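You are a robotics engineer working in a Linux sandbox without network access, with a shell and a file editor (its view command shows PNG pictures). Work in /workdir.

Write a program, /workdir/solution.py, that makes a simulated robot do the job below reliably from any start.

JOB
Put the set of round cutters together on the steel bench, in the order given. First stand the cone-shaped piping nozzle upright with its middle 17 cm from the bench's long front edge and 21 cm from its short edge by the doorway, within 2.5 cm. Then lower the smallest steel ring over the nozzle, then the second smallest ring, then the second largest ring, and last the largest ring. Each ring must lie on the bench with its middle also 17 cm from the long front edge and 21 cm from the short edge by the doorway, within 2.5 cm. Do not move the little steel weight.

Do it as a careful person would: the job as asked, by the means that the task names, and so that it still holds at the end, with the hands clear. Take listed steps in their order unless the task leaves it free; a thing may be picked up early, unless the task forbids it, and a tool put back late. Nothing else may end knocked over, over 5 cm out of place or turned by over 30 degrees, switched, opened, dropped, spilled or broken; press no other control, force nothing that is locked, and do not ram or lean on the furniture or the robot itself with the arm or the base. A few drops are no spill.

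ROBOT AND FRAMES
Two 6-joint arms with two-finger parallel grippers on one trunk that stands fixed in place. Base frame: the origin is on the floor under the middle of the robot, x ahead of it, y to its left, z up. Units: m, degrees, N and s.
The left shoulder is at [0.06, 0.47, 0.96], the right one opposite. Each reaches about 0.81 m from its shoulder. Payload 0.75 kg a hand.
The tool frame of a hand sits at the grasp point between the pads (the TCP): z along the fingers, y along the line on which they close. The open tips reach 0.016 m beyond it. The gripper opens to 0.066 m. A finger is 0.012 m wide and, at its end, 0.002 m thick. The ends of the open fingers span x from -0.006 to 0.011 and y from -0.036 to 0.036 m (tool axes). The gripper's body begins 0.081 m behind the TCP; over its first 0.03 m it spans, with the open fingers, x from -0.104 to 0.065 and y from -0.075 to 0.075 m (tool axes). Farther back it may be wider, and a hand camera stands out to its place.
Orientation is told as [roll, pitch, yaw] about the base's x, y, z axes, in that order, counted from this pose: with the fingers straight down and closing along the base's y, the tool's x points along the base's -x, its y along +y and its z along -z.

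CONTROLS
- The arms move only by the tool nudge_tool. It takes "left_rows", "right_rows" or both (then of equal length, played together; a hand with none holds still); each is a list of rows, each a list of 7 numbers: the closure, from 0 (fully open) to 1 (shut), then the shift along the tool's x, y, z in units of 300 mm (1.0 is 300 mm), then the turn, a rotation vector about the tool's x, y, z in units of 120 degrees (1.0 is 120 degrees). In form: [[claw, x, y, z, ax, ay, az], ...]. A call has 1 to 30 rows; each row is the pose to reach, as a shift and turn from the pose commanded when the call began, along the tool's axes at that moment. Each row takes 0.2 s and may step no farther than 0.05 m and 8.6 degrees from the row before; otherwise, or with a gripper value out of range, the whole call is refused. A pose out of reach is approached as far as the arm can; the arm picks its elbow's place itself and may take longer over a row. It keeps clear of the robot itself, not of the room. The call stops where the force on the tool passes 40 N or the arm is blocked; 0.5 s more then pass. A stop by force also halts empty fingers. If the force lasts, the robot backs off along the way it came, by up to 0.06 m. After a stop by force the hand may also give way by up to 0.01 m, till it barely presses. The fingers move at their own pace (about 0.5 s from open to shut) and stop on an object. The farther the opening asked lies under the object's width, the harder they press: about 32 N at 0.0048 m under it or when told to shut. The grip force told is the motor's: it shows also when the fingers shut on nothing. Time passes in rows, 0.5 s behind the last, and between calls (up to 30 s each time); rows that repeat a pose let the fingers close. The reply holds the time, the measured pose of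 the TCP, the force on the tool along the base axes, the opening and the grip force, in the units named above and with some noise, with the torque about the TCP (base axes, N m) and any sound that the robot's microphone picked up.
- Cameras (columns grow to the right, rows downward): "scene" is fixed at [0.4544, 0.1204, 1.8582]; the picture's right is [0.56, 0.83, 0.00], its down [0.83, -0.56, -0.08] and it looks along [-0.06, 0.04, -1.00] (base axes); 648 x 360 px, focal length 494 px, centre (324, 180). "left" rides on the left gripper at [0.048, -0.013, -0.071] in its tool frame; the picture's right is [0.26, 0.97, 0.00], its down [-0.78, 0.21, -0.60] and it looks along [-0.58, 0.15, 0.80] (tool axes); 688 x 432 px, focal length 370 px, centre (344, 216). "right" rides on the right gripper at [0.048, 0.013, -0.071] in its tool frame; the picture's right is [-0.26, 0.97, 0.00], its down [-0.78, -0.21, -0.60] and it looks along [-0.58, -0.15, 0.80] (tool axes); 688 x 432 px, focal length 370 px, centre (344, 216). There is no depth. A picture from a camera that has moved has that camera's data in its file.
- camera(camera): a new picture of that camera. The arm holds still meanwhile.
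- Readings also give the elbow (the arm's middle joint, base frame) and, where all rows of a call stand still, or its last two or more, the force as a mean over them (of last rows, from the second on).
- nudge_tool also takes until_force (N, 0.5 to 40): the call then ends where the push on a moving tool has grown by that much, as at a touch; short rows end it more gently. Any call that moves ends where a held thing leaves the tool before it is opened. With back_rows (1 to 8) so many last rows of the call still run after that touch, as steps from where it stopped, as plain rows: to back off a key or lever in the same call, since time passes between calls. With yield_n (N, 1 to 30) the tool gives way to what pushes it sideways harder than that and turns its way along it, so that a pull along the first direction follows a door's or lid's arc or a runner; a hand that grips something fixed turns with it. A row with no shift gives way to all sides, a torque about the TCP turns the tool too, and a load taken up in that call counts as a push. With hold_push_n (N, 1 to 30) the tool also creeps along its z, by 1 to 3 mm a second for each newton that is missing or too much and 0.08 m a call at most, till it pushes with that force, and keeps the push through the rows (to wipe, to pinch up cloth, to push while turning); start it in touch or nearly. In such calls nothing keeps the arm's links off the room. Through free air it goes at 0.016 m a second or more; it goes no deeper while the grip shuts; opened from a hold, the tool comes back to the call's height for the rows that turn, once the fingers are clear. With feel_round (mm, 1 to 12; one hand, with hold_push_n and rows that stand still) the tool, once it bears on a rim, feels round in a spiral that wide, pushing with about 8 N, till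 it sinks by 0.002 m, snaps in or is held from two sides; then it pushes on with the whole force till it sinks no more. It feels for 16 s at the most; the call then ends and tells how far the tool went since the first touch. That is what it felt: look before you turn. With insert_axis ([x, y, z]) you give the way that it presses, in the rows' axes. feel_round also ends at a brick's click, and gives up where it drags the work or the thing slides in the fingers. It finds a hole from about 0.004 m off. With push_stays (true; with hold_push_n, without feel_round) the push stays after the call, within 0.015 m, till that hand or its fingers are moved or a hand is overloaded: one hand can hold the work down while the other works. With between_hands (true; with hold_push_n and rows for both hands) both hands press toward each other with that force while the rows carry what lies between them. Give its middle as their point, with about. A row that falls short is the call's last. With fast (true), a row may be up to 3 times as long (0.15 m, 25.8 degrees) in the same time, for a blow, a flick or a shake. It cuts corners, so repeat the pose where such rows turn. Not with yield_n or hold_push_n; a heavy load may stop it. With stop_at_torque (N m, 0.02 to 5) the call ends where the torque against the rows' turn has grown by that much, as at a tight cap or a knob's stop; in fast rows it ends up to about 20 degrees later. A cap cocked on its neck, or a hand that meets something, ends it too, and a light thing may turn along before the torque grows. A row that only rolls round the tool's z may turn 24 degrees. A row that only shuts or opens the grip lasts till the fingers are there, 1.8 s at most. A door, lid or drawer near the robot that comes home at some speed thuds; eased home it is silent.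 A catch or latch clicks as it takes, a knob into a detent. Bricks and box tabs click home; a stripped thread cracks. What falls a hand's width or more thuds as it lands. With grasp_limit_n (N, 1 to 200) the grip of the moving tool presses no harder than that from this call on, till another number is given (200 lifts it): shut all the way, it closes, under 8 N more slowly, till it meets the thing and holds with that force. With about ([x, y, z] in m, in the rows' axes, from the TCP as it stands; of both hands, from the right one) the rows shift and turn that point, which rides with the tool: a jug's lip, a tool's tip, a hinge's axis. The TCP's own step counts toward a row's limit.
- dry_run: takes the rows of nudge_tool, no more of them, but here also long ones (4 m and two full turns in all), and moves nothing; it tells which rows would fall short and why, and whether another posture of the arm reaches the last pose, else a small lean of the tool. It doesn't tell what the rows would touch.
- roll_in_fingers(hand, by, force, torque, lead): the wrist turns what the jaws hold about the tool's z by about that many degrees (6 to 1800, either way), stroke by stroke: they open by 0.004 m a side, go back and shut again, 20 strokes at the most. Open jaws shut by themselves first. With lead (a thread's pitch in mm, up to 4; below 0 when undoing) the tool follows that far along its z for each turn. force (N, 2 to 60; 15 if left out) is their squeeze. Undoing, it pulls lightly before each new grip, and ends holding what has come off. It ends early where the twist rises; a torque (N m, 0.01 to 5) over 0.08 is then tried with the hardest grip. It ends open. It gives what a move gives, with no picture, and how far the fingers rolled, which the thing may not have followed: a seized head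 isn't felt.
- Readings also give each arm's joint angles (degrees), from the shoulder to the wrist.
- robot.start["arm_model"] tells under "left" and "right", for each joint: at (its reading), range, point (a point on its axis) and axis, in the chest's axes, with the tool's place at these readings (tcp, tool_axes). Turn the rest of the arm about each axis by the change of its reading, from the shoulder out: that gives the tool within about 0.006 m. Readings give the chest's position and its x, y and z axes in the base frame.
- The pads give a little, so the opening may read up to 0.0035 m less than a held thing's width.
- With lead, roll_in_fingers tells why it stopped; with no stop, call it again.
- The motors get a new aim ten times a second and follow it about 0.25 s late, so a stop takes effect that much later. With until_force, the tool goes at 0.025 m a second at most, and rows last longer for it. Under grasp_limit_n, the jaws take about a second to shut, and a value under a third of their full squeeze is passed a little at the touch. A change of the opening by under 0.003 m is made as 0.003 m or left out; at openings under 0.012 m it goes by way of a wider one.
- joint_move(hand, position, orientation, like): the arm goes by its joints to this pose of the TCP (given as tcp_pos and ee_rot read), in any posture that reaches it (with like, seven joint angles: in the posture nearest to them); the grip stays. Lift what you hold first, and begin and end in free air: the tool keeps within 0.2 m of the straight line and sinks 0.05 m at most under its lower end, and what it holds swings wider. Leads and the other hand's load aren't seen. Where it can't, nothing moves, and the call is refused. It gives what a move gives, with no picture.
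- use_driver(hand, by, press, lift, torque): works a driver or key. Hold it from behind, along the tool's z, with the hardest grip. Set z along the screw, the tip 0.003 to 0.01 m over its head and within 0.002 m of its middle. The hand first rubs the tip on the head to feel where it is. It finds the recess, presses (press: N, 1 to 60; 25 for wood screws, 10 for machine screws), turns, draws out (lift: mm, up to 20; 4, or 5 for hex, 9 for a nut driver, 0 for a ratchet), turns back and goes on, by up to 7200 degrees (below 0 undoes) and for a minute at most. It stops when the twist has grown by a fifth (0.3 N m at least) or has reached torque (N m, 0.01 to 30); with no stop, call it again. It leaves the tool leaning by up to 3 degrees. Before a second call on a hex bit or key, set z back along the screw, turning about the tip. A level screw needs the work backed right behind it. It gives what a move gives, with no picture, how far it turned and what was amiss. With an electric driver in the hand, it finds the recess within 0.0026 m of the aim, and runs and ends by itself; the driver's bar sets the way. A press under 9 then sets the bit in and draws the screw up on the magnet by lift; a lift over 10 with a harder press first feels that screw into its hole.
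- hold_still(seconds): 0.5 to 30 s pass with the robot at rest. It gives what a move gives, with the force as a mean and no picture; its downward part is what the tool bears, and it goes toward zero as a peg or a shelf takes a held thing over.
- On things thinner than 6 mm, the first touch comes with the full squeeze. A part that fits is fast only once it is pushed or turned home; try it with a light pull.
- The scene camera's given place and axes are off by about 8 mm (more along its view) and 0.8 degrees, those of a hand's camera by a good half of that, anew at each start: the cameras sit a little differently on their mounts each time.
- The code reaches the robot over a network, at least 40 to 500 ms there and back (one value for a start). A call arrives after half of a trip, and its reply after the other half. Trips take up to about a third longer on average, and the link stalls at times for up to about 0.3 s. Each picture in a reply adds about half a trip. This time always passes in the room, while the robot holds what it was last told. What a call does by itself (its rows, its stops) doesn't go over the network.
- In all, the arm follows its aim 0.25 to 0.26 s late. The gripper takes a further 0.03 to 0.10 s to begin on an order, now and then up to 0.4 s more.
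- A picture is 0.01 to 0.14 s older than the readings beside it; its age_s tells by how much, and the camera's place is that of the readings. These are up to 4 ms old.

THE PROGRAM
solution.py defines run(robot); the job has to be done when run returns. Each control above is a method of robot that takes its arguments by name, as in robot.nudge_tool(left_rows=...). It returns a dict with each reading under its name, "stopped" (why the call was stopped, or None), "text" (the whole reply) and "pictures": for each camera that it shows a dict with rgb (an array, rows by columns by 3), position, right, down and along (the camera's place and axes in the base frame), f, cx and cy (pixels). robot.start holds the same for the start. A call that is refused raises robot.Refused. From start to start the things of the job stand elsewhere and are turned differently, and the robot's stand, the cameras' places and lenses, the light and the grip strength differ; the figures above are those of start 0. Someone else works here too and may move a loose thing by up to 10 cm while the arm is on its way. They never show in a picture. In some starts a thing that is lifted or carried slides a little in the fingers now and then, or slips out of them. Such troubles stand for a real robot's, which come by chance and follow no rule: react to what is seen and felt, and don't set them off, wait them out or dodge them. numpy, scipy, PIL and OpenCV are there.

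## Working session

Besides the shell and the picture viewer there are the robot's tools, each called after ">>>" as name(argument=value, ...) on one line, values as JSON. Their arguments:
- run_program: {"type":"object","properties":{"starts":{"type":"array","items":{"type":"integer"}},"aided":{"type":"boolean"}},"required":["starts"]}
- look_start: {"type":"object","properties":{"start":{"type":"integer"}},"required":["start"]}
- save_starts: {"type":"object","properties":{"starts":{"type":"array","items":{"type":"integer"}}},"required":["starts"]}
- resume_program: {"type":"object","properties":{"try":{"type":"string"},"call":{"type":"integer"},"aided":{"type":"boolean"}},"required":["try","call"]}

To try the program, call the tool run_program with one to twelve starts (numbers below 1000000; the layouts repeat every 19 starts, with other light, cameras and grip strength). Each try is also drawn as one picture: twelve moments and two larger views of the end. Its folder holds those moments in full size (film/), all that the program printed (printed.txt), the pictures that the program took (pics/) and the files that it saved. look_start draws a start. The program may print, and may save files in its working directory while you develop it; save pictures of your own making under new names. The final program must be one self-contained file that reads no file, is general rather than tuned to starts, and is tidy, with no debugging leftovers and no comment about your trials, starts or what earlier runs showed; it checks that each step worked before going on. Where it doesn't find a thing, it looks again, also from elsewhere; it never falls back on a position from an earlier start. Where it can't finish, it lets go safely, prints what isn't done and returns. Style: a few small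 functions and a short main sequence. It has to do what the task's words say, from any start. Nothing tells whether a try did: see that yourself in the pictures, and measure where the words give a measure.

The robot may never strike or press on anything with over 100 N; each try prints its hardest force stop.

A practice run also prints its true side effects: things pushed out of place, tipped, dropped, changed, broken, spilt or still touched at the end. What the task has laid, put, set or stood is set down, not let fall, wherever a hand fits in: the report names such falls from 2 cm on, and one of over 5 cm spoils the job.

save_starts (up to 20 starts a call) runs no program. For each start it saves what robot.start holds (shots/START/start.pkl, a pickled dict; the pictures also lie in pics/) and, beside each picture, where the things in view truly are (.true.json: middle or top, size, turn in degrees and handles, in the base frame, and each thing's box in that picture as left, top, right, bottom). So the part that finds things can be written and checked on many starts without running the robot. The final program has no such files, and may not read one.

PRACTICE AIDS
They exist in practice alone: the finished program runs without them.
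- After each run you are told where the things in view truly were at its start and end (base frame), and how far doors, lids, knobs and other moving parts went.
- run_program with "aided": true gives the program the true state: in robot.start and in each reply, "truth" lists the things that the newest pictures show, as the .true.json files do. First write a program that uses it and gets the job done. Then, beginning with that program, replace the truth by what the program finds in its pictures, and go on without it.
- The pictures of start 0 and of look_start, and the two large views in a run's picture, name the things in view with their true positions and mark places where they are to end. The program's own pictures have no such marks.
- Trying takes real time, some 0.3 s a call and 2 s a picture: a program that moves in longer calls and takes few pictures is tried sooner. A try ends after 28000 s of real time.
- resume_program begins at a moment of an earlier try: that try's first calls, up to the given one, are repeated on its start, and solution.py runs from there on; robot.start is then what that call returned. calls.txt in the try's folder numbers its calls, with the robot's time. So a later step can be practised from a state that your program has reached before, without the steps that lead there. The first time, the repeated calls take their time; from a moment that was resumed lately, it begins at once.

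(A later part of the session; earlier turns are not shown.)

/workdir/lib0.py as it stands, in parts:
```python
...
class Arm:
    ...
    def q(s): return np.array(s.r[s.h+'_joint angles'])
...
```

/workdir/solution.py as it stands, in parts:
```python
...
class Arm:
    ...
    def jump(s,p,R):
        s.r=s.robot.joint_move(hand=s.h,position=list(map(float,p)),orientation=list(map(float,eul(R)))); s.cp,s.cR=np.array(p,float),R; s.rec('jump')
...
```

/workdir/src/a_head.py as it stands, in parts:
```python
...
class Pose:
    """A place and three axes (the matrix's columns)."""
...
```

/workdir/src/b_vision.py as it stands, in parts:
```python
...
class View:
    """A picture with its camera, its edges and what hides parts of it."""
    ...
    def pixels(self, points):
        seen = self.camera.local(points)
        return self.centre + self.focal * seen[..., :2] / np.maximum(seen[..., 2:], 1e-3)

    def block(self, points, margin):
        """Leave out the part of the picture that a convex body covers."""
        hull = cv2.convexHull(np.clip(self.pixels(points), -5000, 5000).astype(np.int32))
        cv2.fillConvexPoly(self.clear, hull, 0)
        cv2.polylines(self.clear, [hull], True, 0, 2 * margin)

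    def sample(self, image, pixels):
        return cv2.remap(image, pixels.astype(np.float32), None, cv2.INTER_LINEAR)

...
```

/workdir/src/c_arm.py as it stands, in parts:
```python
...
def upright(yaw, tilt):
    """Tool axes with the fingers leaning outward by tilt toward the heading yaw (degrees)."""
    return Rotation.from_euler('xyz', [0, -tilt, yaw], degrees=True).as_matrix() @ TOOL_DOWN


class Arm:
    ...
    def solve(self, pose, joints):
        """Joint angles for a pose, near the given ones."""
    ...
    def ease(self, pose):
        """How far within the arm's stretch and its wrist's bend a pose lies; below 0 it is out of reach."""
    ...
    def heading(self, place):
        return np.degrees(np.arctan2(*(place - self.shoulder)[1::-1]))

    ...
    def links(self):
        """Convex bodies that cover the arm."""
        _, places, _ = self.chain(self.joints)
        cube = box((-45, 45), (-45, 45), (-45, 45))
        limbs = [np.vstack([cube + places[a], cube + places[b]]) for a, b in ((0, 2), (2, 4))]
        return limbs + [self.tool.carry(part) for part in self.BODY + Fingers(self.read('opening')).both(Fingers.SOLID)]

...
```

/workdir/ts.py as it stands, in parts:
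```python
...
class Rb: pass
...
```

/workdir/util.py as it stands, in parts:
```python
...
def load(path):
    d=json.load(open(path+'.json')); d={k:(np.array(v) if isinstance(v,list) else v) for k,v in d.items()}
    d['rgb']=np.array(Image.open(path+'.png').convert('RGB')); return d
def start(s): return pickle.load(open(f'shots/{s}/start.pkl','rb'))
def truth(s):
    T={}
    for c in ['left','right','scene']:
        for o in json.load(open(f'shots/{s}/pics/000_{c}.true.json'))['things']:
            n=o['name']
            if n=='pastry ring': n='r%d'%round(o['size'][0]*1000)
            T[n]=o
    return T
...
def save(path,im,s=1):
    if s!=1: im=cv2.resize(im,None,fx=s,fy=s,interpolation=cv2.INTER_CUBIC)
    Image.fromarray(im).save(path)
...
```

View /workdir/pics/a.png

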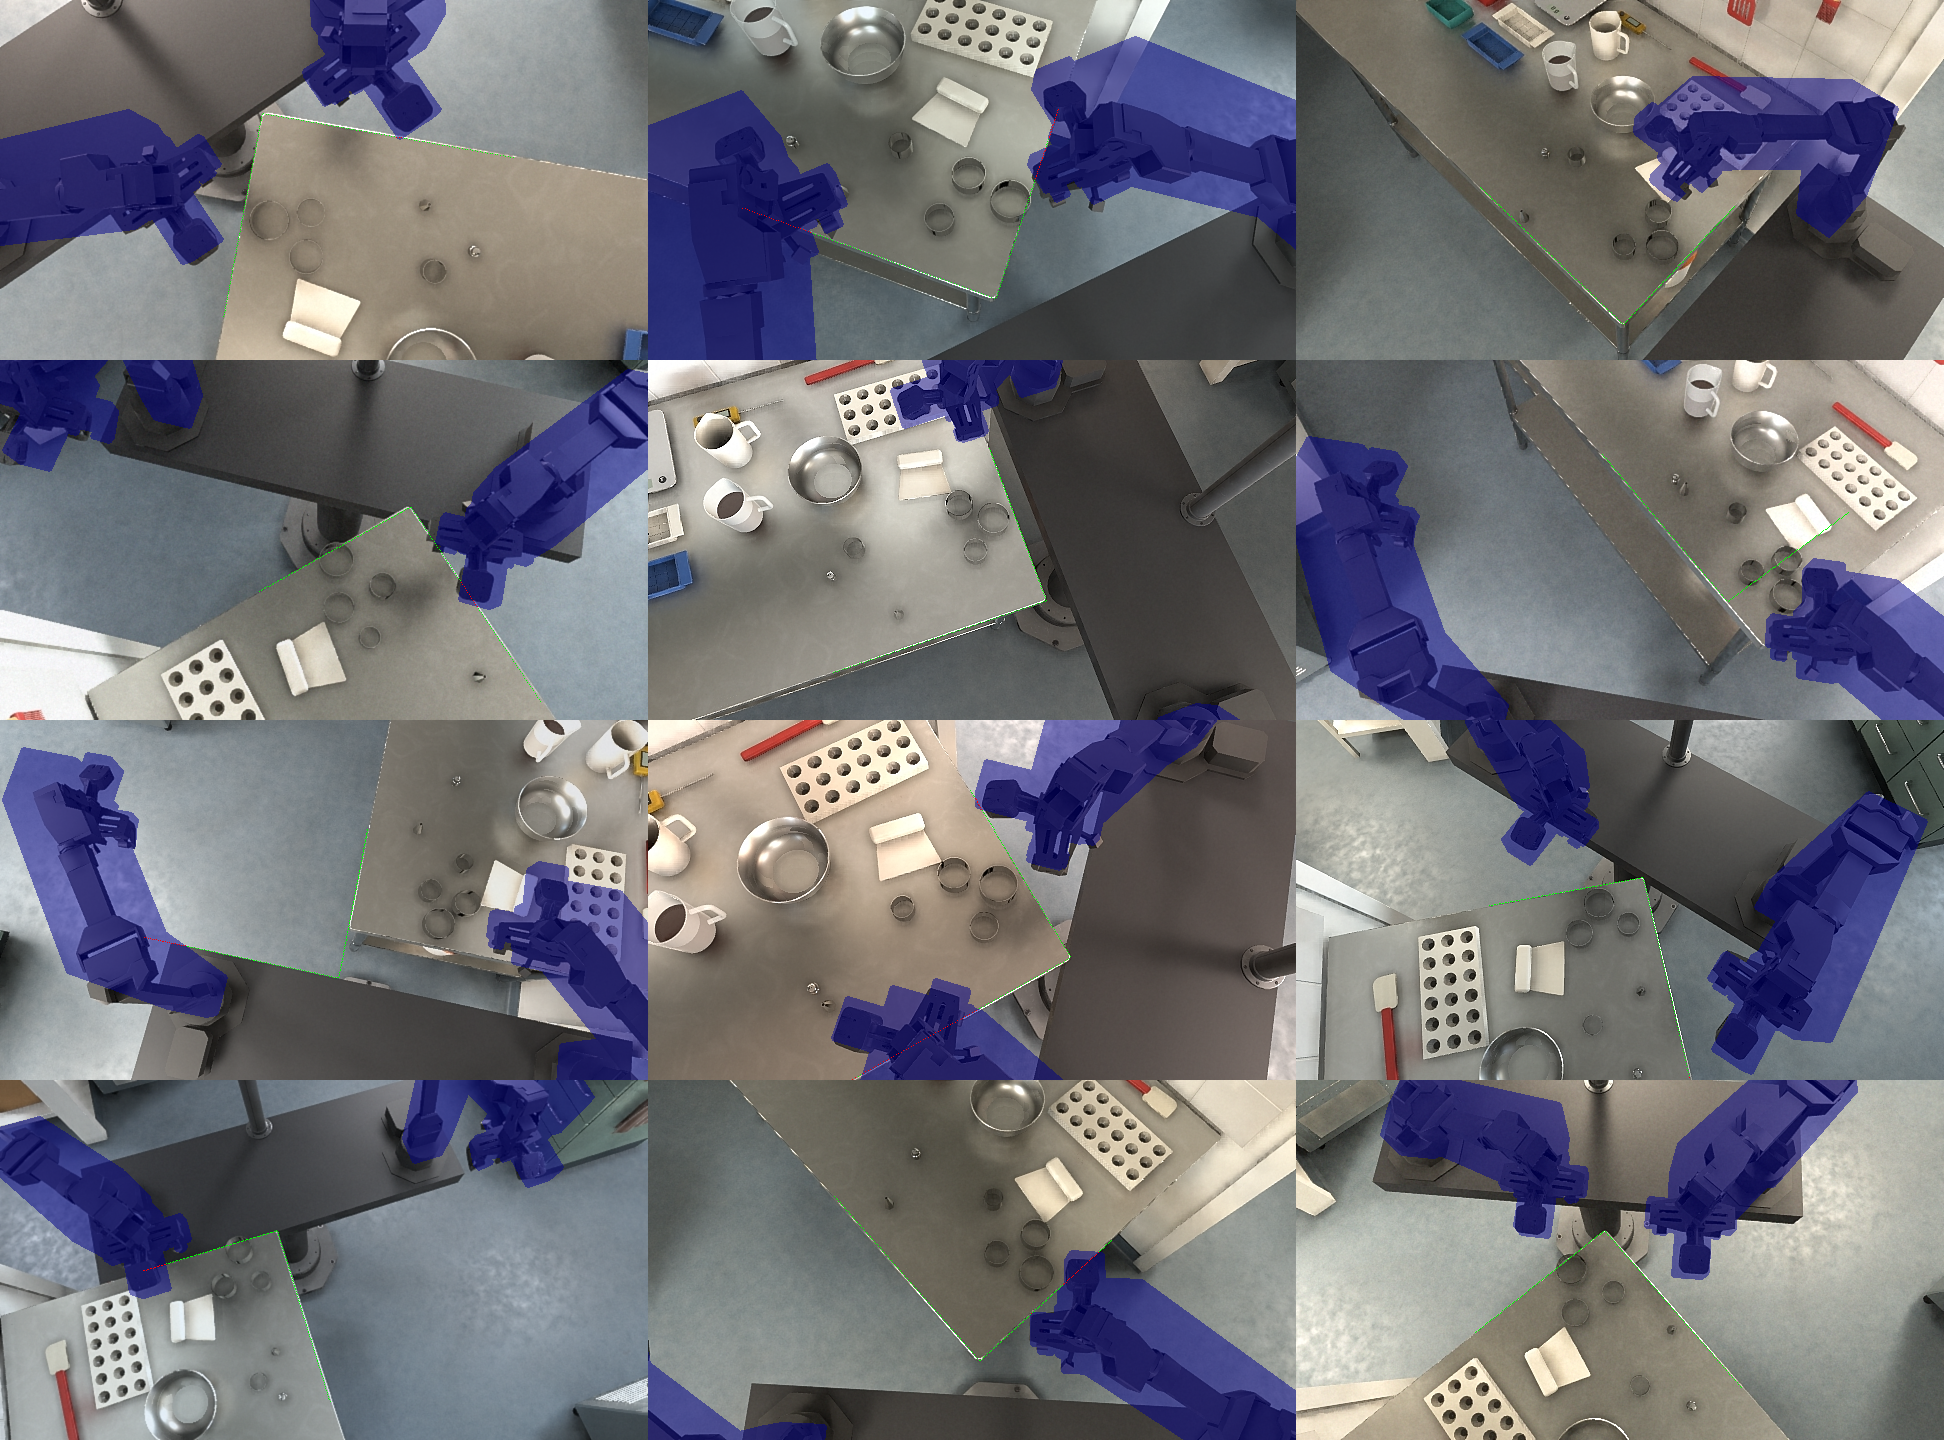

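```bash
cd /workdir && cat >> util.py <<'E'
CORN={0:(.212,.141,-45),1:(.212,.141,-45),2:(.25,.1,-90),3:(.177,.176,-45),4:(.25,.1,-90),5:(.318,-.106,-45),6:(.3,.15,-90),7:(.177,.106,-45),8:(.212,.141,-45),9:(.2,-.05,-90),10:(.248,.106,-45),11:(.283,.071,-45),12:(.212,.141,-45),13:(.2,-.1,-90),14:(.3,.15,-90),15:(.3,.05,0),16:(.283,.141,-45),17:(.248,.106,-45),18:(.283,.141,-45)}
def layout(s):
    T={}
    for k in range(s%19,60,19): T.update(truth(k))
    x,y,a=CORN[s%19]; a=np.radians(a); ex=np.array([np.cos(a),np.sin(a),0]); ey=np.array([-ex[1],ex[0],0]); c=np.array([x,y,.9])
    return T,c,ex,ey
E
cat > park.py <<'E'
from ts import *
for name,(x,y,z,tilt) in dict(a=(.30,.40,1.13,10),b=(.22,.44,1.08,0),c=(.2,.47,1.06,0),d=(.25,.47,1.08,0)).items():
    out=[]
    for s in range(60):
        rb=Rb(); rb.start=dict(start(s)); v=View(rb.start['pictures']['scene']); T,c,ex,ey=layout(s)
        for h,sg in(('left',1),('right',-1)):
            A=Arm(rb,h); p=np.array([x,sg*y,z]); P=Pose(p,upright(A.heading(p),tilt)); q=A.solve(P,A.joints)
            A.reading=dict(rb.start); A.reading[h+'_tcp_pos']=p; A.reading[h+'_ee_rot']=[0,-tilt,A.heading(p)]
            for b in A.links(): v.block(b,1)
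        if s==0: print(name,q.round(),A.ease(P))
        vis=lambda P: v.sample(v.clear,v.pixels(np.array(P))[None])[0]
        hid=[k[:6] for k in('star piping nozzle','r44','r54','r64','r74','test weight') if vis([np.array(T[k]['centre'])+[.03*np.cos(a),.03*np.sin(a),0] for a in range(7)]).mean()<.8]
        e=vis([c+ex*t for t in np.linspace(0,.3,20)]).mean(); f=vis([c+ey*t for t in np.linspace(0,.3,20)]).mean()
        if hid or min(e,f)<.8: out.append((s,hid,e,f))
    print(name,[(a,b,float(c),float(d)) for a,b,c,d in out])
E
python3 park.py
```

```text
a [ 16. -26. 102.   0.  94.  -0.] 1.6255723545845902Traceback (most recent call last):
  File "/workdir/park.py", line 12, in <module>
    hid=[k[:6] for k in('star piping nozzle','r44','r54','r64','r74','test weight') if vis([np.array(T[k]['centre'])+[.03*np.cos(a),.03*np.sin(a),0] for a in range(7)]).mean()<.8]
                                                                                                     ~^^^
KeyError: 'test weight'
```

```bash
cd /workdir && sed -i "s/'test weight') if vis/'test weight') if k in T and vis/" park.py && python3 park.py
```

```text
a [ 16. -26. 102.   0.  94.  -0.] 1.6255723545845902
a [(3, ['test w'], 1.0, 1.0), (8, ['test w'], 1.0, 1.0), (19, ['star p'], 1.0, 0.7), (22, ['star p', 'test w'], 1.0, 0.85), (31, ['test w'], 1.0, 1.0), (38, [], 0.95, 0.6), (39, ['test w'], 1.0, 1.0), (41, ['test w'], 1.0, 1.0), (49, ['test w'], 1.0, 1.0)]
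b [ 11. -37. 119.   0.  99.  -0.] 1.2938022312498418
b [(3, ['test w'], 1.0, 1.0), (8, ['test w'], 1.0, 1.0), (31, ['test w'], 1.0, 1.0), (39, ['test w'], 1.0, 1.0), (41, ['test w'], 1.0, 1.0), (49, ['test w'], 1.0, 1.0)]
c [  0. -42. 125.   0.  97.  -0.] 1.385157638777425
c [(3, ['test w'], 1.0, 1.0), (8, ['test w'], 1.0, 1.0), (31, ['test w'], 1.0, 1.0), (39, ['test w'], 1.0, 1.0), (41, ['test w'], 1.0, 1.0), (49, ['test w'], 1.0, 1.0)]
d [  0. -32. 115.   0.  96.  -0.] 1.4363006138576546
d [(3, ['test w'], 1.0, 1.0), (8, ['test w'], 1.0, 1.0), (31, ['test w'], 1.0, 1.0), (39, ['test w'], 1.0, 1.0), (41, ['test w'], 1.0, 1.0), (49, ['test w'], 1.0, 1.0)]
```

```bash
cd /workdir && mkdir -p exp && cat > exp/park.py <<'E'

DEBUG={}
import pickle
def run(robot):
    for side,sg in(('left',1),('right',-1)):
        A=Arm(robot,side); p=np.array([.24,.45*sg,1.09]); A.jump(Pose(p,upright(A.heading(p),0)))
        if A.reading['stopped']: print('STOP',A.reading['stopped'])
    d=dict(robot.start); d.update(A.reading); r=robot.camera(camera='scene'); d['pictures']=dict(robot.start['pictures'],scene=r['pictures']['scene'])
    pickle.dump(d,open('data.pkl','wb'))
E
cat src/[a-c]_*.py exp/park.py > solution.py
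```

```text
(no output)
```

>>> run_program(starts=[2,5,6,13,14,23,42,43,44,47,49,52])

```text
start 2: the program ran to its end; ended at 4 s after 3 calls; force stops 0; side effects: none; picture: runs/009_start2/film.png
truly, at the start (base frame, m): star piping nozzle middle [0.601, 0.077, 0.921], turned -15.0 degrees; main bench top [1.02, -0.3, 0.9], turned -90.0 degrees; pastry ring middle [0.631, -0.129, 0.915], turned -41.0 degrees; pastry ring middle [0.37, -0.032, 0.915], turned -90.0 degrees; pastry ring middle [0.37, -0.152, 0.915], turned -90.0 degrees; pastry ring middle [0.305, -0.092, 0.915], turned -90.0 degrees; bench scraper middle [0.431, -0.258, 0.911], turned -100.0 degrees; dome bonbon mould middle [0.44, -0.462, 0.912], turned 180.0 degrees; mixing bowl middle [0.64, -0.312, 0.938], turned 180.0 degrees; test weight middle [0.7, -0.082, 0.913], turned -90.0 degrees
truly, at the end (base frame, m): star piping nozzle middle [0.601, 0.077, 0.921], turned -15.0 degrees; main bench top [1.02, -0.3, 0.9], turned -90.0 degrees; pastry ring middle [0.631, -0.129, 0.915], turned -41.0 degrees; pastry ring middle [0.37, -0.032, 0.915], turned -90.0 degrees; pastry ring middle [0.37, -0.152, 0.915], turned -90.0 degrees; pastry ring middle [0.305, -0.092, 0.915], turned -90.0 degrees; dome bonbon mould middle [0.44, -0.462, 0.912], turned 180.0 degrees; pastry brush middle [0.33, -0.633, 1.325], turned 90.0 degrees; bench scraper middle [0.431, -0.258, 0.911], turned -100.0 degrees; rubber spatula middle [0.507, -0.611, 0.906], turned -176.0 degrees; turner middle [0.53, -0.633, 1.266], turned 90.0 degrees; mixing bowl middle [0.64, -0.312, 0.938], turned 180.0 degrees

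start 5: the program ran to its end; ended at 4 s after 3 calls; force stops 0; side effects: none; picture: runs/009_start5/film.png
truly, at the start (base frame, m): star piping nozzle middle [0.685, 0.11, 0.921], turned 120.0 degrees; pastry ring middle [0.636, -0.023, 0.915], turned 1.0 degrees; pastry ring middle [0.484, -0.066, 0.915], turned 164.0 degrees; pastry ring middle [0.528, -0.146, 0.915], turned -45.0 degrees; pastry ring middle [0.44, -0.15, 0.915], turned -45.0 degrees; bench scraper middle [0.646, -0.178, 0.911], turned -55.0 degrees
truly, at the end (base frame, m): star piping nozzle middle [0.685, 0.11, 0.921], turned 120.0 degrees; pastry ring middle [0.636, -0.023, 0.915], turned 1.0 degrees; pastry ring middle [0.484, -0.066, 0.915], turned 164.0 degrees; pastry ring middle [0.528, -0.146, 0.915], turned -45.0 degrees; pastry ring middle [0.44, -0.15, 0.915], turned -45.0 degrees

start 6: the program ran to its end; ended at 4 s after 3 calls; force stops 0; side effects: none; picture: runs/009_start6/film.png
truly, at the start (base frame, m): star piping nozzle middle [0.594, 0.023, 0.921], turned -39.0 degrees; pastry ring middle [0.522, -0.103, 0.915], turned 144.0 degrees; pastry ring middle [0.434, -0.031, 0.915], turned 10.0 degrees; pastry ring middle [0.42, -0.124, 0.915], turned -90.0 degrees; pastry ring middle [0.355, -0.064, 0.915], turned -90.0 degrees; bench scraper middle [0.481, -0.23, 0.911], turned -100.0 degrees; dome bonbon mould middle [0.49, -0.434, 0.912], turned -180.0 degrees; mixing bowl middle [0.69, -0.284, 0.938], turned -180.0 degrees
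truly, at the end (base frame, m): star piping nozzle middle [0.594, 0.023, 0.921], turned -39.0 degrees; pastry ring middle [0.522, -0.103, 0.915], turned 144.0 degrees; pastry ring middle [0.434, -0.031, 0.915], turned 10.0 degrees; pastry ring middle [0.42, -0.124, 0.915], turned -90.0 degrees; pastry ring middle [0.355, -0.064, 0.915], turned -90.0 degrees; dome bonbon mould middle [0.49, -0.434, 0.912], turned -180.0 degrees; bench scraper middle [0.481, -0.23, 0.911], turned -100.0 degrees; rubber spatula middle [0.557, -0.583, 0.906], turned -176.0 degrees

start 13: the program ran to its end; ended at 3 s after 3 calls; force stops 0; side effects: none; picture: runs/009_start13/film.png
truly, at the start (base frame, m): star piping nozzle middle [0.468, -0.152, 0.921], turned -109.0 degrees; main bench top [0.97, -0.5, 0.9], turned -90.0 degrees; pastry ring middle [0.483, -0.268, 0.915], turned -27.0 degrees; pastry ring middle [0.338, -0.189, 0.915], turned -106.0 degrees; pastry ring middle [0.32, -0.291, 0.915], turned -90.0 degrees; pastry ring middle [0.255, -0.231, 0.915], turned -90.0 degrees; bench scraper middle [0.381, -0.397, 0.911], turned -100.0 degrees; dome bonbon mould middle [0.39, -0.601, 0.912], turned 180.0 degrees; mixing bowl middle [0.59, -0.451, 0.938], turned 180.0 degrees
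truly, at the end (base frame, m): star piping nozzle middle [0.468, -0.152, 0.921], turned -109.0 degrees; main bench top [0.97, -0.5, 0.9], turned -90.0 degrees; pastry ring middle [0.483, -0.268, 0.915], turned -27.0 degrees; pastry ring middle [0.338, -0.189, 0.915], turned -106.0 degrees; pastry ring middle [0.32, -0.291, 0.915], turned -90.0 degrees; pastry ring middle [0.255, -0.231, 0.915], turned -90.0 degrees; bench scraper middle [0.381, -0.397, 0.911], turned -100.0 degrees; dome bonbon mould middle [0.39, -0.601, 0.912], turned 180.0 degrees; mixing bowl middle [0.59, -0.451, 0.938], turned 180.0 degrees; rubber spatula middle [0.457, -0.75, 0.906], turned -176.0 degrees

start 14: the program ran to its end; ended at 4 s after 3 calls; force stops 0; side effects: none; picture: runs/009_start14/film.png
truly, at the start (base frame, m): star piping nozzle middle [0.693, 0.102, 0.921], turned 112.0 degrees; main bench top [1.07, -0.25, 0.9], turned -90.0 degrees; pastry ring middle [0.662, -0.124, 0.915], turned -73.0 degrees; pastry ring middle [0.437, -0.015, 0.915], turned -164.0 degrees; pastry ring middle [0.42, -0.11, 0.915], turned -90.0 degrees; pastry ring middle [0.33, -0.067, 0.915], turned 5.0 degrees; bench scraper middle [0.481, -0.216, 0.911], turned -100.0 degrees; dome bonbon mould middle [0.49, -0.42, 0.912], turned 180.0 degrees
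truly, at the end (base frame, m): star piping nozzle middle [0.693, 0.102, 0.921], turned 112.0 degrees; main bench top [1.07, -0.25, 0.9], turned -90.0 degrees; pastry ring middle [0.662, -0.124, 0.915], turned -73.0 degrees; pastry ring middle [0.437, -0.015, 0.915], turned -164.0 degrees; pastry ring middle [0.42, -0.11, 0.915], turned -90.0 degrees; pastry ring middle [0.33, -0.067, 0.915], turned 5.0 degrees; dome bonbon mould middle [0.49, -0.42, 0.912], turned 180.0 degrees; bench scraper middle [0.481, -0.216, 0.911], turned -100.0 degrees; rubber spatula middle [0.557, -0.569, 0.906], turned -176.0 degrees

start 23: the program ran to its end; ended at 4 s after 3 calls; force stops 0; side effects: none; picture: runs/009_start23/film.png
truly, at the start (base frame, m): star piping nozzle middle [0.58, 0.024, 0.921], turned 97.0 degrees; pastry ring middle [0.633, -0.154, 0.915], turned -129.0 degrees; pastry ring middle [0.37, -0.057, 0.915], turned -90.0 degrees; pastry ring middle [0.37, -0.177, 0.915], turned -90.0 degrees; pastry ring middle [0.305, -0.117, 0.915], turned -90.0 degrees; bench scraper middle [0.431, -0.283, 0.911], turned -100.0 degrees; dome bonbon mould middle [0.44, -0.487, 0.912], turned -180.0 degrees; mixing bowl middle [0.64, -0.337, 0.938], turned -180.0 degrees; pastry brush middle [0.33, -0.633, 1.325], turned 90.0 degrees; test weight middle [0.7, -0.107, 0.913], turned -90.0 degrees; rubber spatula middle [0.507, -0.636, 0.906], turned -176.0 degrees; turner middle [0.53, -0.632, 1.266], turned 90.0 degrees
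truly, at the end (base frame, m): star piping nozzle middle [0.58, 0.024, 0.921], turned 97.0 degrees; pastry ring middle [0.633, -0.154, 0.915], turned -129.0 degrees; pastry ring middle [0.37, -0.057, 0.915], turned -90.0 degrees; pastry ring middle [0.37, -0.177, 0.915], turned -90.0 degrees; pastry ring middle [0.305, -0.117, 0.915], turned -90.0 degrees; dome bonbon mould middle [0.44, -0.487, 0.912], turned -180.0 degrees; bench scraper middle [0.431, -0.283, 0.911], turned -100.0 degrees; pastry brush middle [0.33, -0.633, 1.325], turned 90.0 degrees; rubber spatula middle [0.507, -0.636, 0.906], turned -176.0 degrees; turner middle [0.53, -0.632, 1.266], turned 90.0 degrees; mixing bowl middle [0.64, -0.337, 0.938], turned -180.0 degrees

start 42: the program ran to its end; ended at 4 s after 3 calls; force stops 0; side effects: none; picture: runs/009_start42/film.png
truly, at the start (base frame, m): star piping nozzle middle [0.58, 0.024, 0.921], turned 97.0 degrees; pastry ring middle [0.633, -0.154, 0.915], turned -129.0 degrees; pastry ring middle [0.37, -0.057, 0.915], turned -90.0 degrees; pastry ring middle [0.37, -0.177, 0.915], turned -90.0 degrees; pastry ring middle [0.305, -0.117, 0.915], turned -90.0 degrees; bench scraper middle [0.431, -0.283, 0.911], turned -100.0 degrees; dome bonbon mould middle [0.44, -0.487, 0.912], turned -180.0 degrees; mixing bowl middle [0.64, -0.337, 0.938], turned -180.0 degrees; rubber spatula middle [0.507, -0.636, 0.906], turned -176.0 degrees; test weight middle [0.7, -0.107, 0.913], turned -90.0 degrees
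truly, at the end (base frame, m): star piping nozzle middle [0.58, 0.024, 0.921], turned 97.0 degrees; pastry ring middle [0.633, -0.154, 0.915], turned -129.0 degrees; pastry ring middle [0.37, -0.057, 0.915], turned -90.0 degrees; pastry ring middle [0.37, -0.177, 0.915], turned -90.0 degrees; pastry ring middle [0.305, -0.117, 0.915], turned -90.0 degrees; dome bonbon mould middle [0.44, -0.487, 0.912], turned -180.0 degrees; bench scraper middle [0.431, -0.283, 0.911], turned -100.0 degrees; rubber spatula middle [0.507, -0.636, 0.906], turned -176.0 degrees; mixing bowl middle [0.64, -0.337, 0.938], turned -180.0 degrees

start 43: the program ran to its end; ended at 4 s after 3 calls; force stops 0; side effects: none; picture: runs/009_start43/film.png
truly, at the start (base frame, m): star piping nozzle middle [0.685, 0.11, 0.921], turned 120.0 degrees; main bench top [1.145, 0.156, 0.9], turned -45.0 degrees; pastry ring middle [0.636, -0.022, 0.915], turned 1.0 degrees; pastry ring middle [0.484, -0.066, 0.915], turned 164.0 degrees; pastry ring middle [0.528, -0.146, 0.915], turned -45.0 degrees; pastry ring middle [0.44, -0.15, 0.915], turned -45.0 degrees; bench scraper middle [0.646, -0.178, 0.911], turned -55.0 degrees
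truly, at the end (base frame, m): star piping nozzle middle [0.685, 0.11, 0.921], turned 120.0 degrees; main bench top [1.145, 0.156, 0.9], turned -45.0 degrees; pastry ring middle [0.636, -0.022, 0.915], turned 1.0 degrees; pastry ring middle [0.484, -0.066, 0.915], turned 164.0 degrees; pastry ring middle [0.528, -0.146, 0.915], turned -45.0 degrees; pastry ring middle [0.44, -0.15, 0.915], turned -45.0 degrees

start 44: the program ran to its end; ended at 4 s after 3 calls; force stops 0; side effects: none; picture: runs/009_start44/film.png
truly, at the start (base frame, m): star piping nozzle middle [0.594, 0.023, 0.921], turned -39.0 degrees; pastry ring middle [0.522, -0.103, 0.915], turned 144.0 degrees; pastry ring middle [0.434, -0.031, 0.915], turned 10.0 degrees; pastry ring middle [0.42, -0.124, 0.915], turned -90.0 degrees; pastry ring middle [0.355, -0.064, 0.915], turned -90.0 degrees; bench scraper middle [0.481, -0.23, 0.911], turned -100.0 degrees; dome bonbon mould middle [0.49, -0.434, 0.912], turned 180.0 degrees
truly, at the end (base frame, m): star piping nozzle middle [0.594, 0.023, 0.921], turned -39.0 degrees; pastry ring middle [0.522, -0.103, 0.915], turned 144.0 degrees; pastry ring middle [0.434, -0.031, 0.915], turned 10.0 degrees; pastry ring middle [0.42, -0.124, 0.915], turned -90.0 degrees; pastry ring middle [0.355, -0.064, 0.915], turned -90.0 degrees; dome bonbon mould middle [0.49, -0.434, 0.912], turned 180.0 degrees; bench scraper middle [0.481, -0.23, 0.911], turned -100.0 degrees; rubber spatula middle [0.557, -0.583, 0.906], turned -176.0 degrees

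start 47: the program ran to its end; ended at 3 s after 3 calls; force stops 0; side effects: none; picture: runs/009_start47/film.png
truly, at the start (base frame, m): star piping nozzle middle [0.535, -0.154, 0.921], turned 167.0 degrees; main bench top [0.97, -0.45, 0.9], turned -90.0 degrees; pastry ring middle [0.594, -0.215, 0.915], turned 175.0 degrees; pastry ring middle [0.339, -0.135, 0.915], turned 174.0 degrees; pastry ring middle [0.32, -0.237, 0.915], turned -90.0 degrees; pastry ring middle [0.231, -0.17, 0.915], turned -84.0 degrees; bench scraper middle [0.381, -0.343, 0.911], turned -100.0 degrees; dome bonbon mould middle [0.39, -0.547, 0.912], turned 180.0 degrees; mixing bowl middle [0.59, -0.397, 0.938], turned 180.0 degrees
truly, at the end (base frame, m): star piping nozzle middle [0.535, -0.154, 0.921], turned 167.0 degrees; main bench top [0.97, -0.45, 0.9], turned -90.0 degrees; pastry ring middle [0.594, -0.215, 0.915], turned 175.0 degrees; pastry ring middle [0.339, -0.135, 0.915], turned 174.0 degrees; pastry ring middle [0.32, -0.237, 0.915], turned -90.0 degrees; pastry ring middle [0.231, -0.17, 0.915], turned -84.0 degrees; bench scraper middle [0.381, -0.343, 0.911], turned -100.0 degrees; dome bonbon mould middle [0.39, -0.547, 0.912], turned 180.0 degrees; rubber spatula middle [0.457, -0.696, 0.906], turned -176.0 degrees; mixing bowl middle [0.59, -0.397, 0.938], turned 180.0 degrees; turner middle [0.48, -0.783, 1.266], turned 90.0 degrees

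start 49: the program ran to its end; ended at 4 s after 3 calls; force stops 0; side effects: none; picture: runs/009_start49/film.png
truly, at the start (base frame, m): star piping nozzle middle [0.52, 0.252, 0.921], turned 101.0 degrees; pastry ring middle [0.652, 0.185, 0.915], turned -91.0 degrees; pastry ring middle [0.445, 0.106, 0.915], turned -128.0 degrees; pastry ring middle [0.502, 0.021, 0.915], turned -45.0 degrees; pastry ring middle [0.399, 0.0, 0.915], turned 142.0 degrees; bench scraper middle [0.62, -0.011, 0.911], turned -55.0 degrees
truly, at the end (base frame, m): star piping nozzle middle [0.52, 0.252, 0.921], turned 101.0 degrees; pastry ring middle [0.652, 0.185, 0.915], turned -91.0 degrees; pastry ring middle [0.445, 0.106, 0.915], turned -128.0 degrees; pastry ring middle [0.502, 0.021, 0.915], turned -45.0 degrees; pastry ring middle [0.399, 0.0, 0.915], turned 142.0 degrees

start 52: the program ran to its end; ended at 4 s after 3 calls; force stops 0; side effects: none; picture: runs/009_start52/film.png
truly, at the start (base frame, m): star piping nozzle middle [0.693, 0.102, 0.921], turned 112.0 degrees; main bench top [1.07, -0.25, 0.9], turned -90.0 degrees; pastry ring middle [0.662, -0.124, 0.915], turned -73.0 degrees; pastry ring middle [0.437, -0.015, 0.915], turned -164.0 degrees; pastry ring middle [0.42, -0.11, 0.915], turned -90.0 degrees; pastry ring middle [0.33, -0.067, 0.915], turned 5.0 degrees; bench scraper middle [0.481, -0.216, 0.911], turned -100.0 degrees; dome bonbon mould middle [0.49, -0.42, 0.912], turned 180.0 degrees; mixing bowl middle [0.69, -0.27, 0.938], turned 180.0 degrees
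truly, at the end (base frame, m): star piping nozzle middle [0.693, 0.102, 0.921], turned 112.0 degrees; main bench top [1.07, -0.25, 0.9], turned -90.0 degrees; pastry ring middle [0.662, -0.124, 0.915], turned -73.0 degrees; pastry ring middle [0.437, -0.015, 0.915], turned -164.0 degrees; pastry ring middle [0.42, -0.11, 0.915], turned -90.0 degrees; pastry ring middle [0.33, -0.067, 0.915], turned 5.0 degrees; dome bonbon mould middle [0.49, -0.42, 0.912], turned 180.0 degrees; bench scraper middle [0.481, -0.216, 0.911], turned -100.0 degrees; rubber spatula middle [0.557, -0.569, 0.906], turned -176.0 degrees
```

```bash
cd /workdir && cat > m2.py <<'E'
from ts import *
rows=[]
for k in ('star piping nozzle','test weight'):
    ims=[]
    for s in range(60):
        p=start(s)['pictures']['scene']; o=[o for o in json.load(open(f'shots/{s}/pics/000_scene.true.json'))['things'] if o['name']==k]
        if not o: continue
        b=o[0]['box']; c=((b[0]+b[2])/2,(b[1]+b[3])/2)
        im=cv2.resize(cv2.getRectSubPix(p['rgb'],(30,30),c),(120,120),interpolation=cv2.INTER_CUBIC); cv2.putText(im,str(s),(2,12),0,.4,(255,0,0)); ims.append(im)
    ims=(ims+[ims[0]*0]*60)[:56 if k[0]=='s' else 42]
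    rows+=[np.hstack(ims[i:i+14]) for i in range(0,len(ims),14)]
save('pics/a.png',np.vstack(rows))
E
python3 m2.py
```

```text
Traceback (most recent call last):
  File "/workdir/m2.py", line 8, in <module>
    b=o[0]['box']; c=((b[0]+b[2])/2,(b[1]+b[3])/2)
      ~~~~^^^^^^^
KeyError: 'box'
```

View /workdir/pics/a.png

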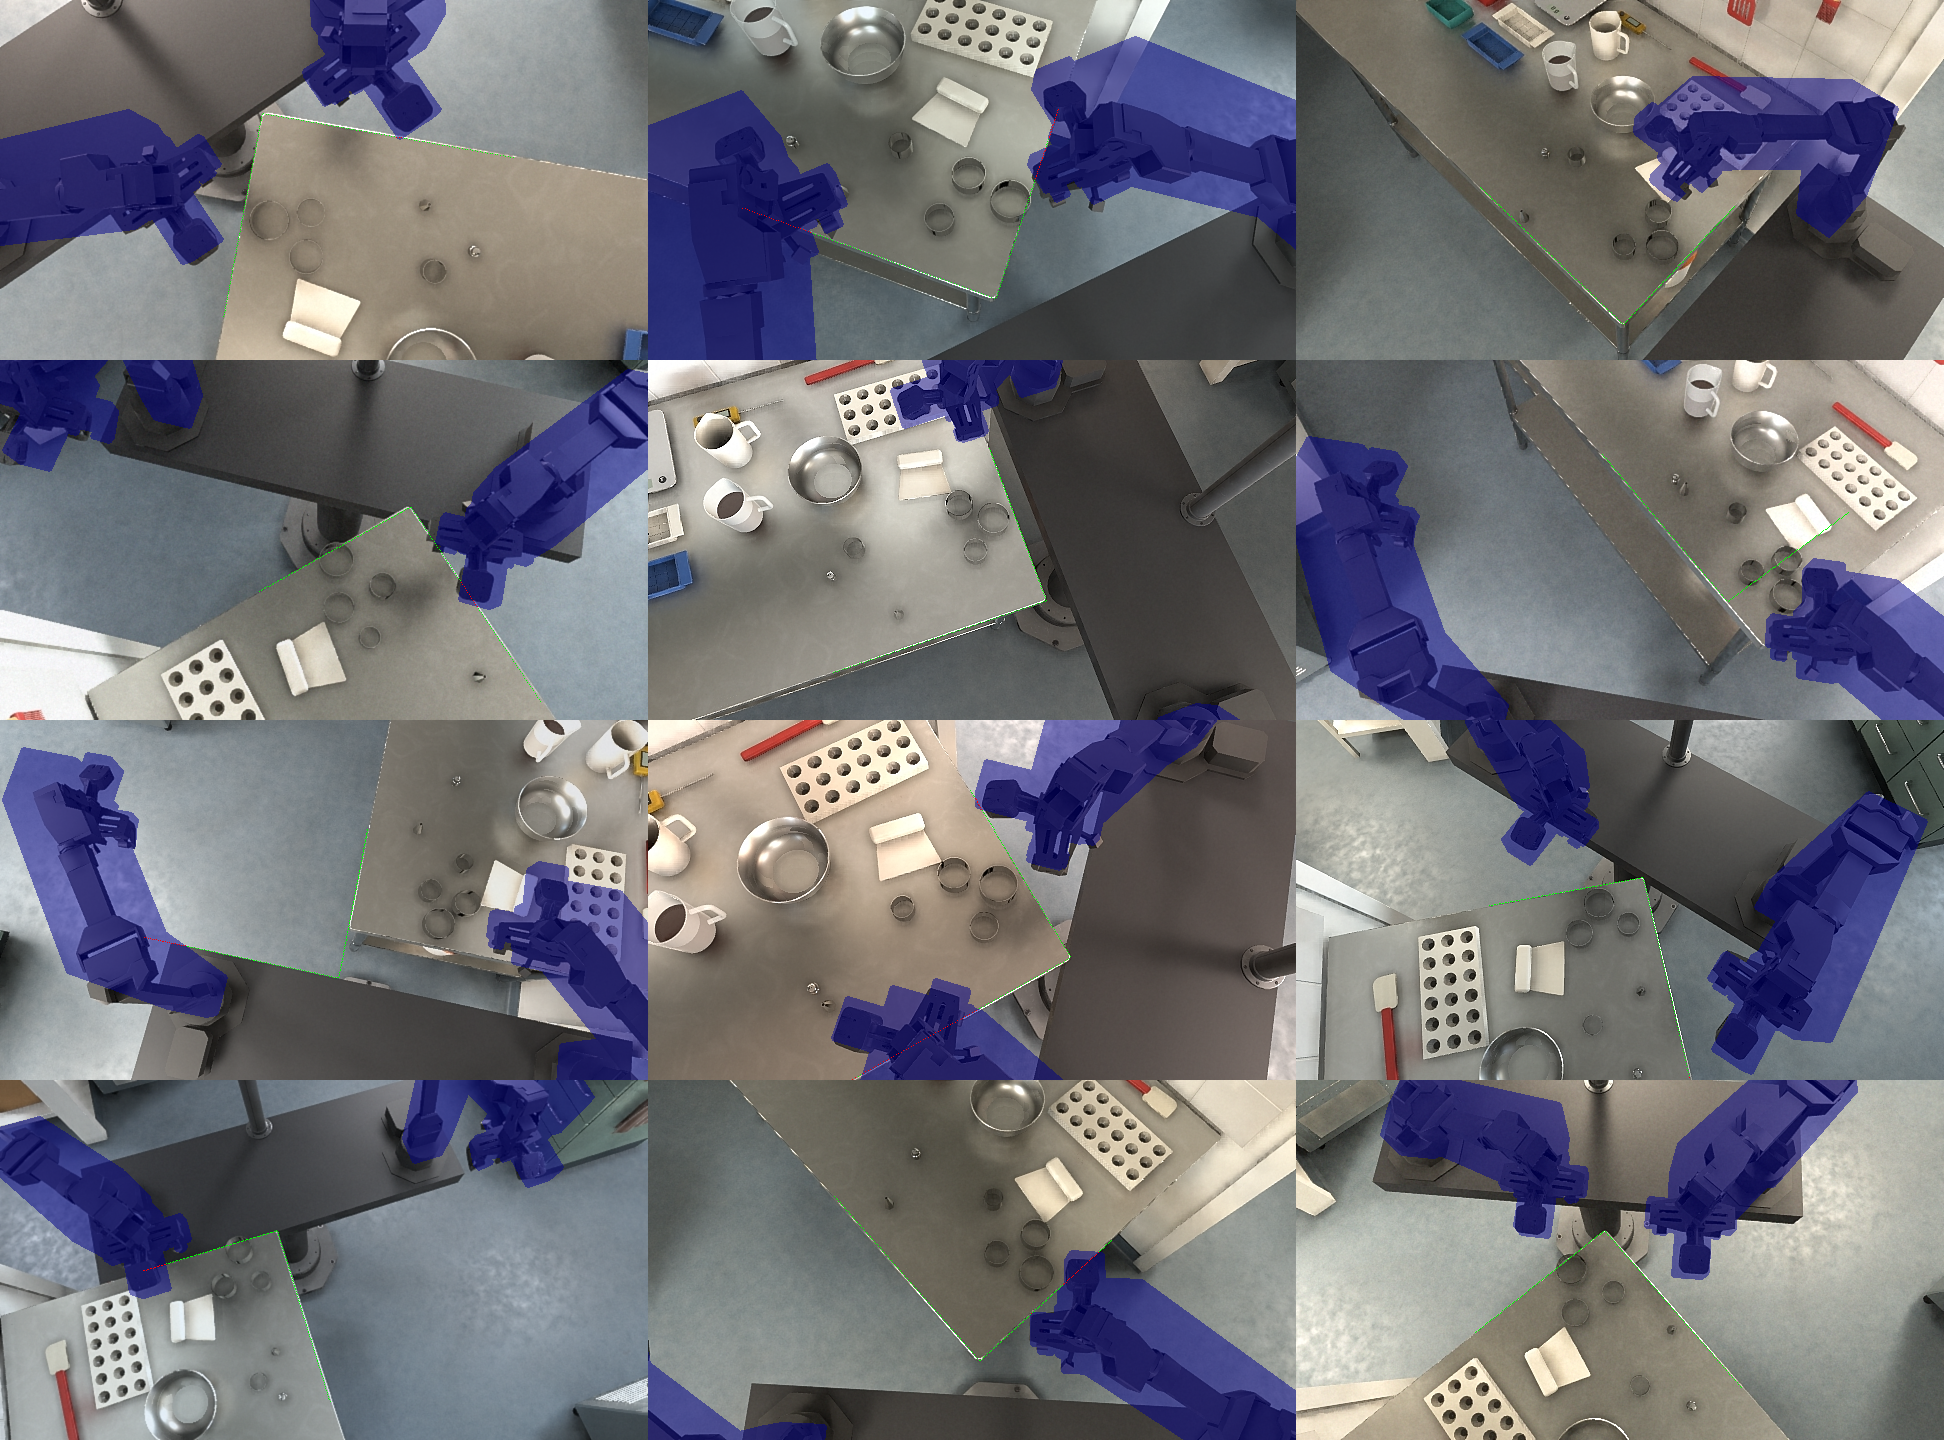

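```bash
cd /workdir && sed -i "s/if o\['name'\]==k\]/if o['name']==k and 'box' in o]/" m2.py && python3 m2.py
```

```text
(no output)
```

View /workdir/pics/a.png

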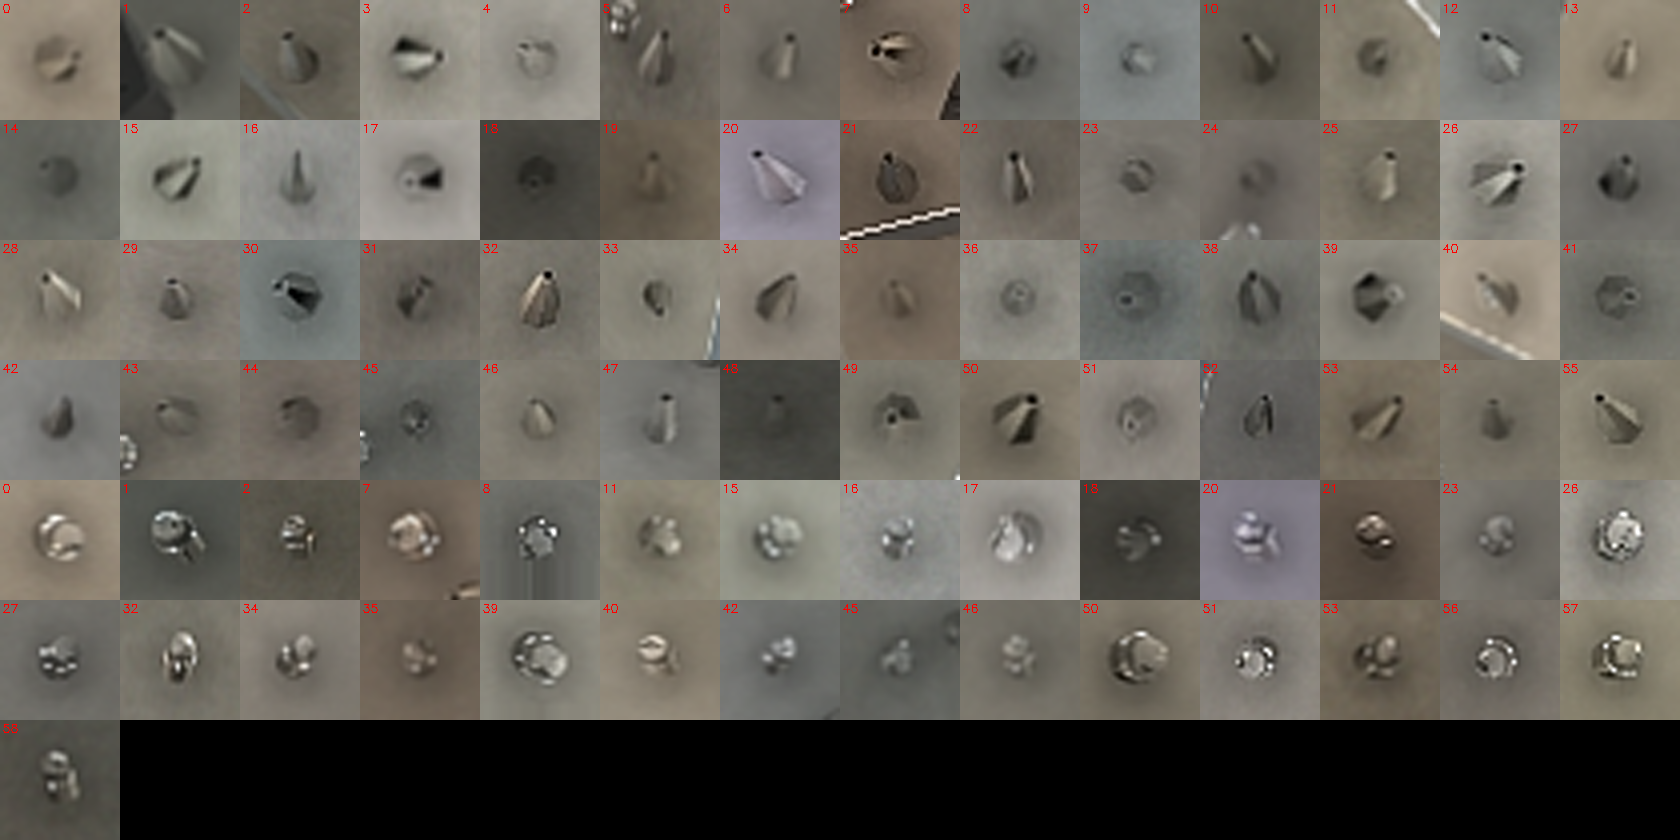

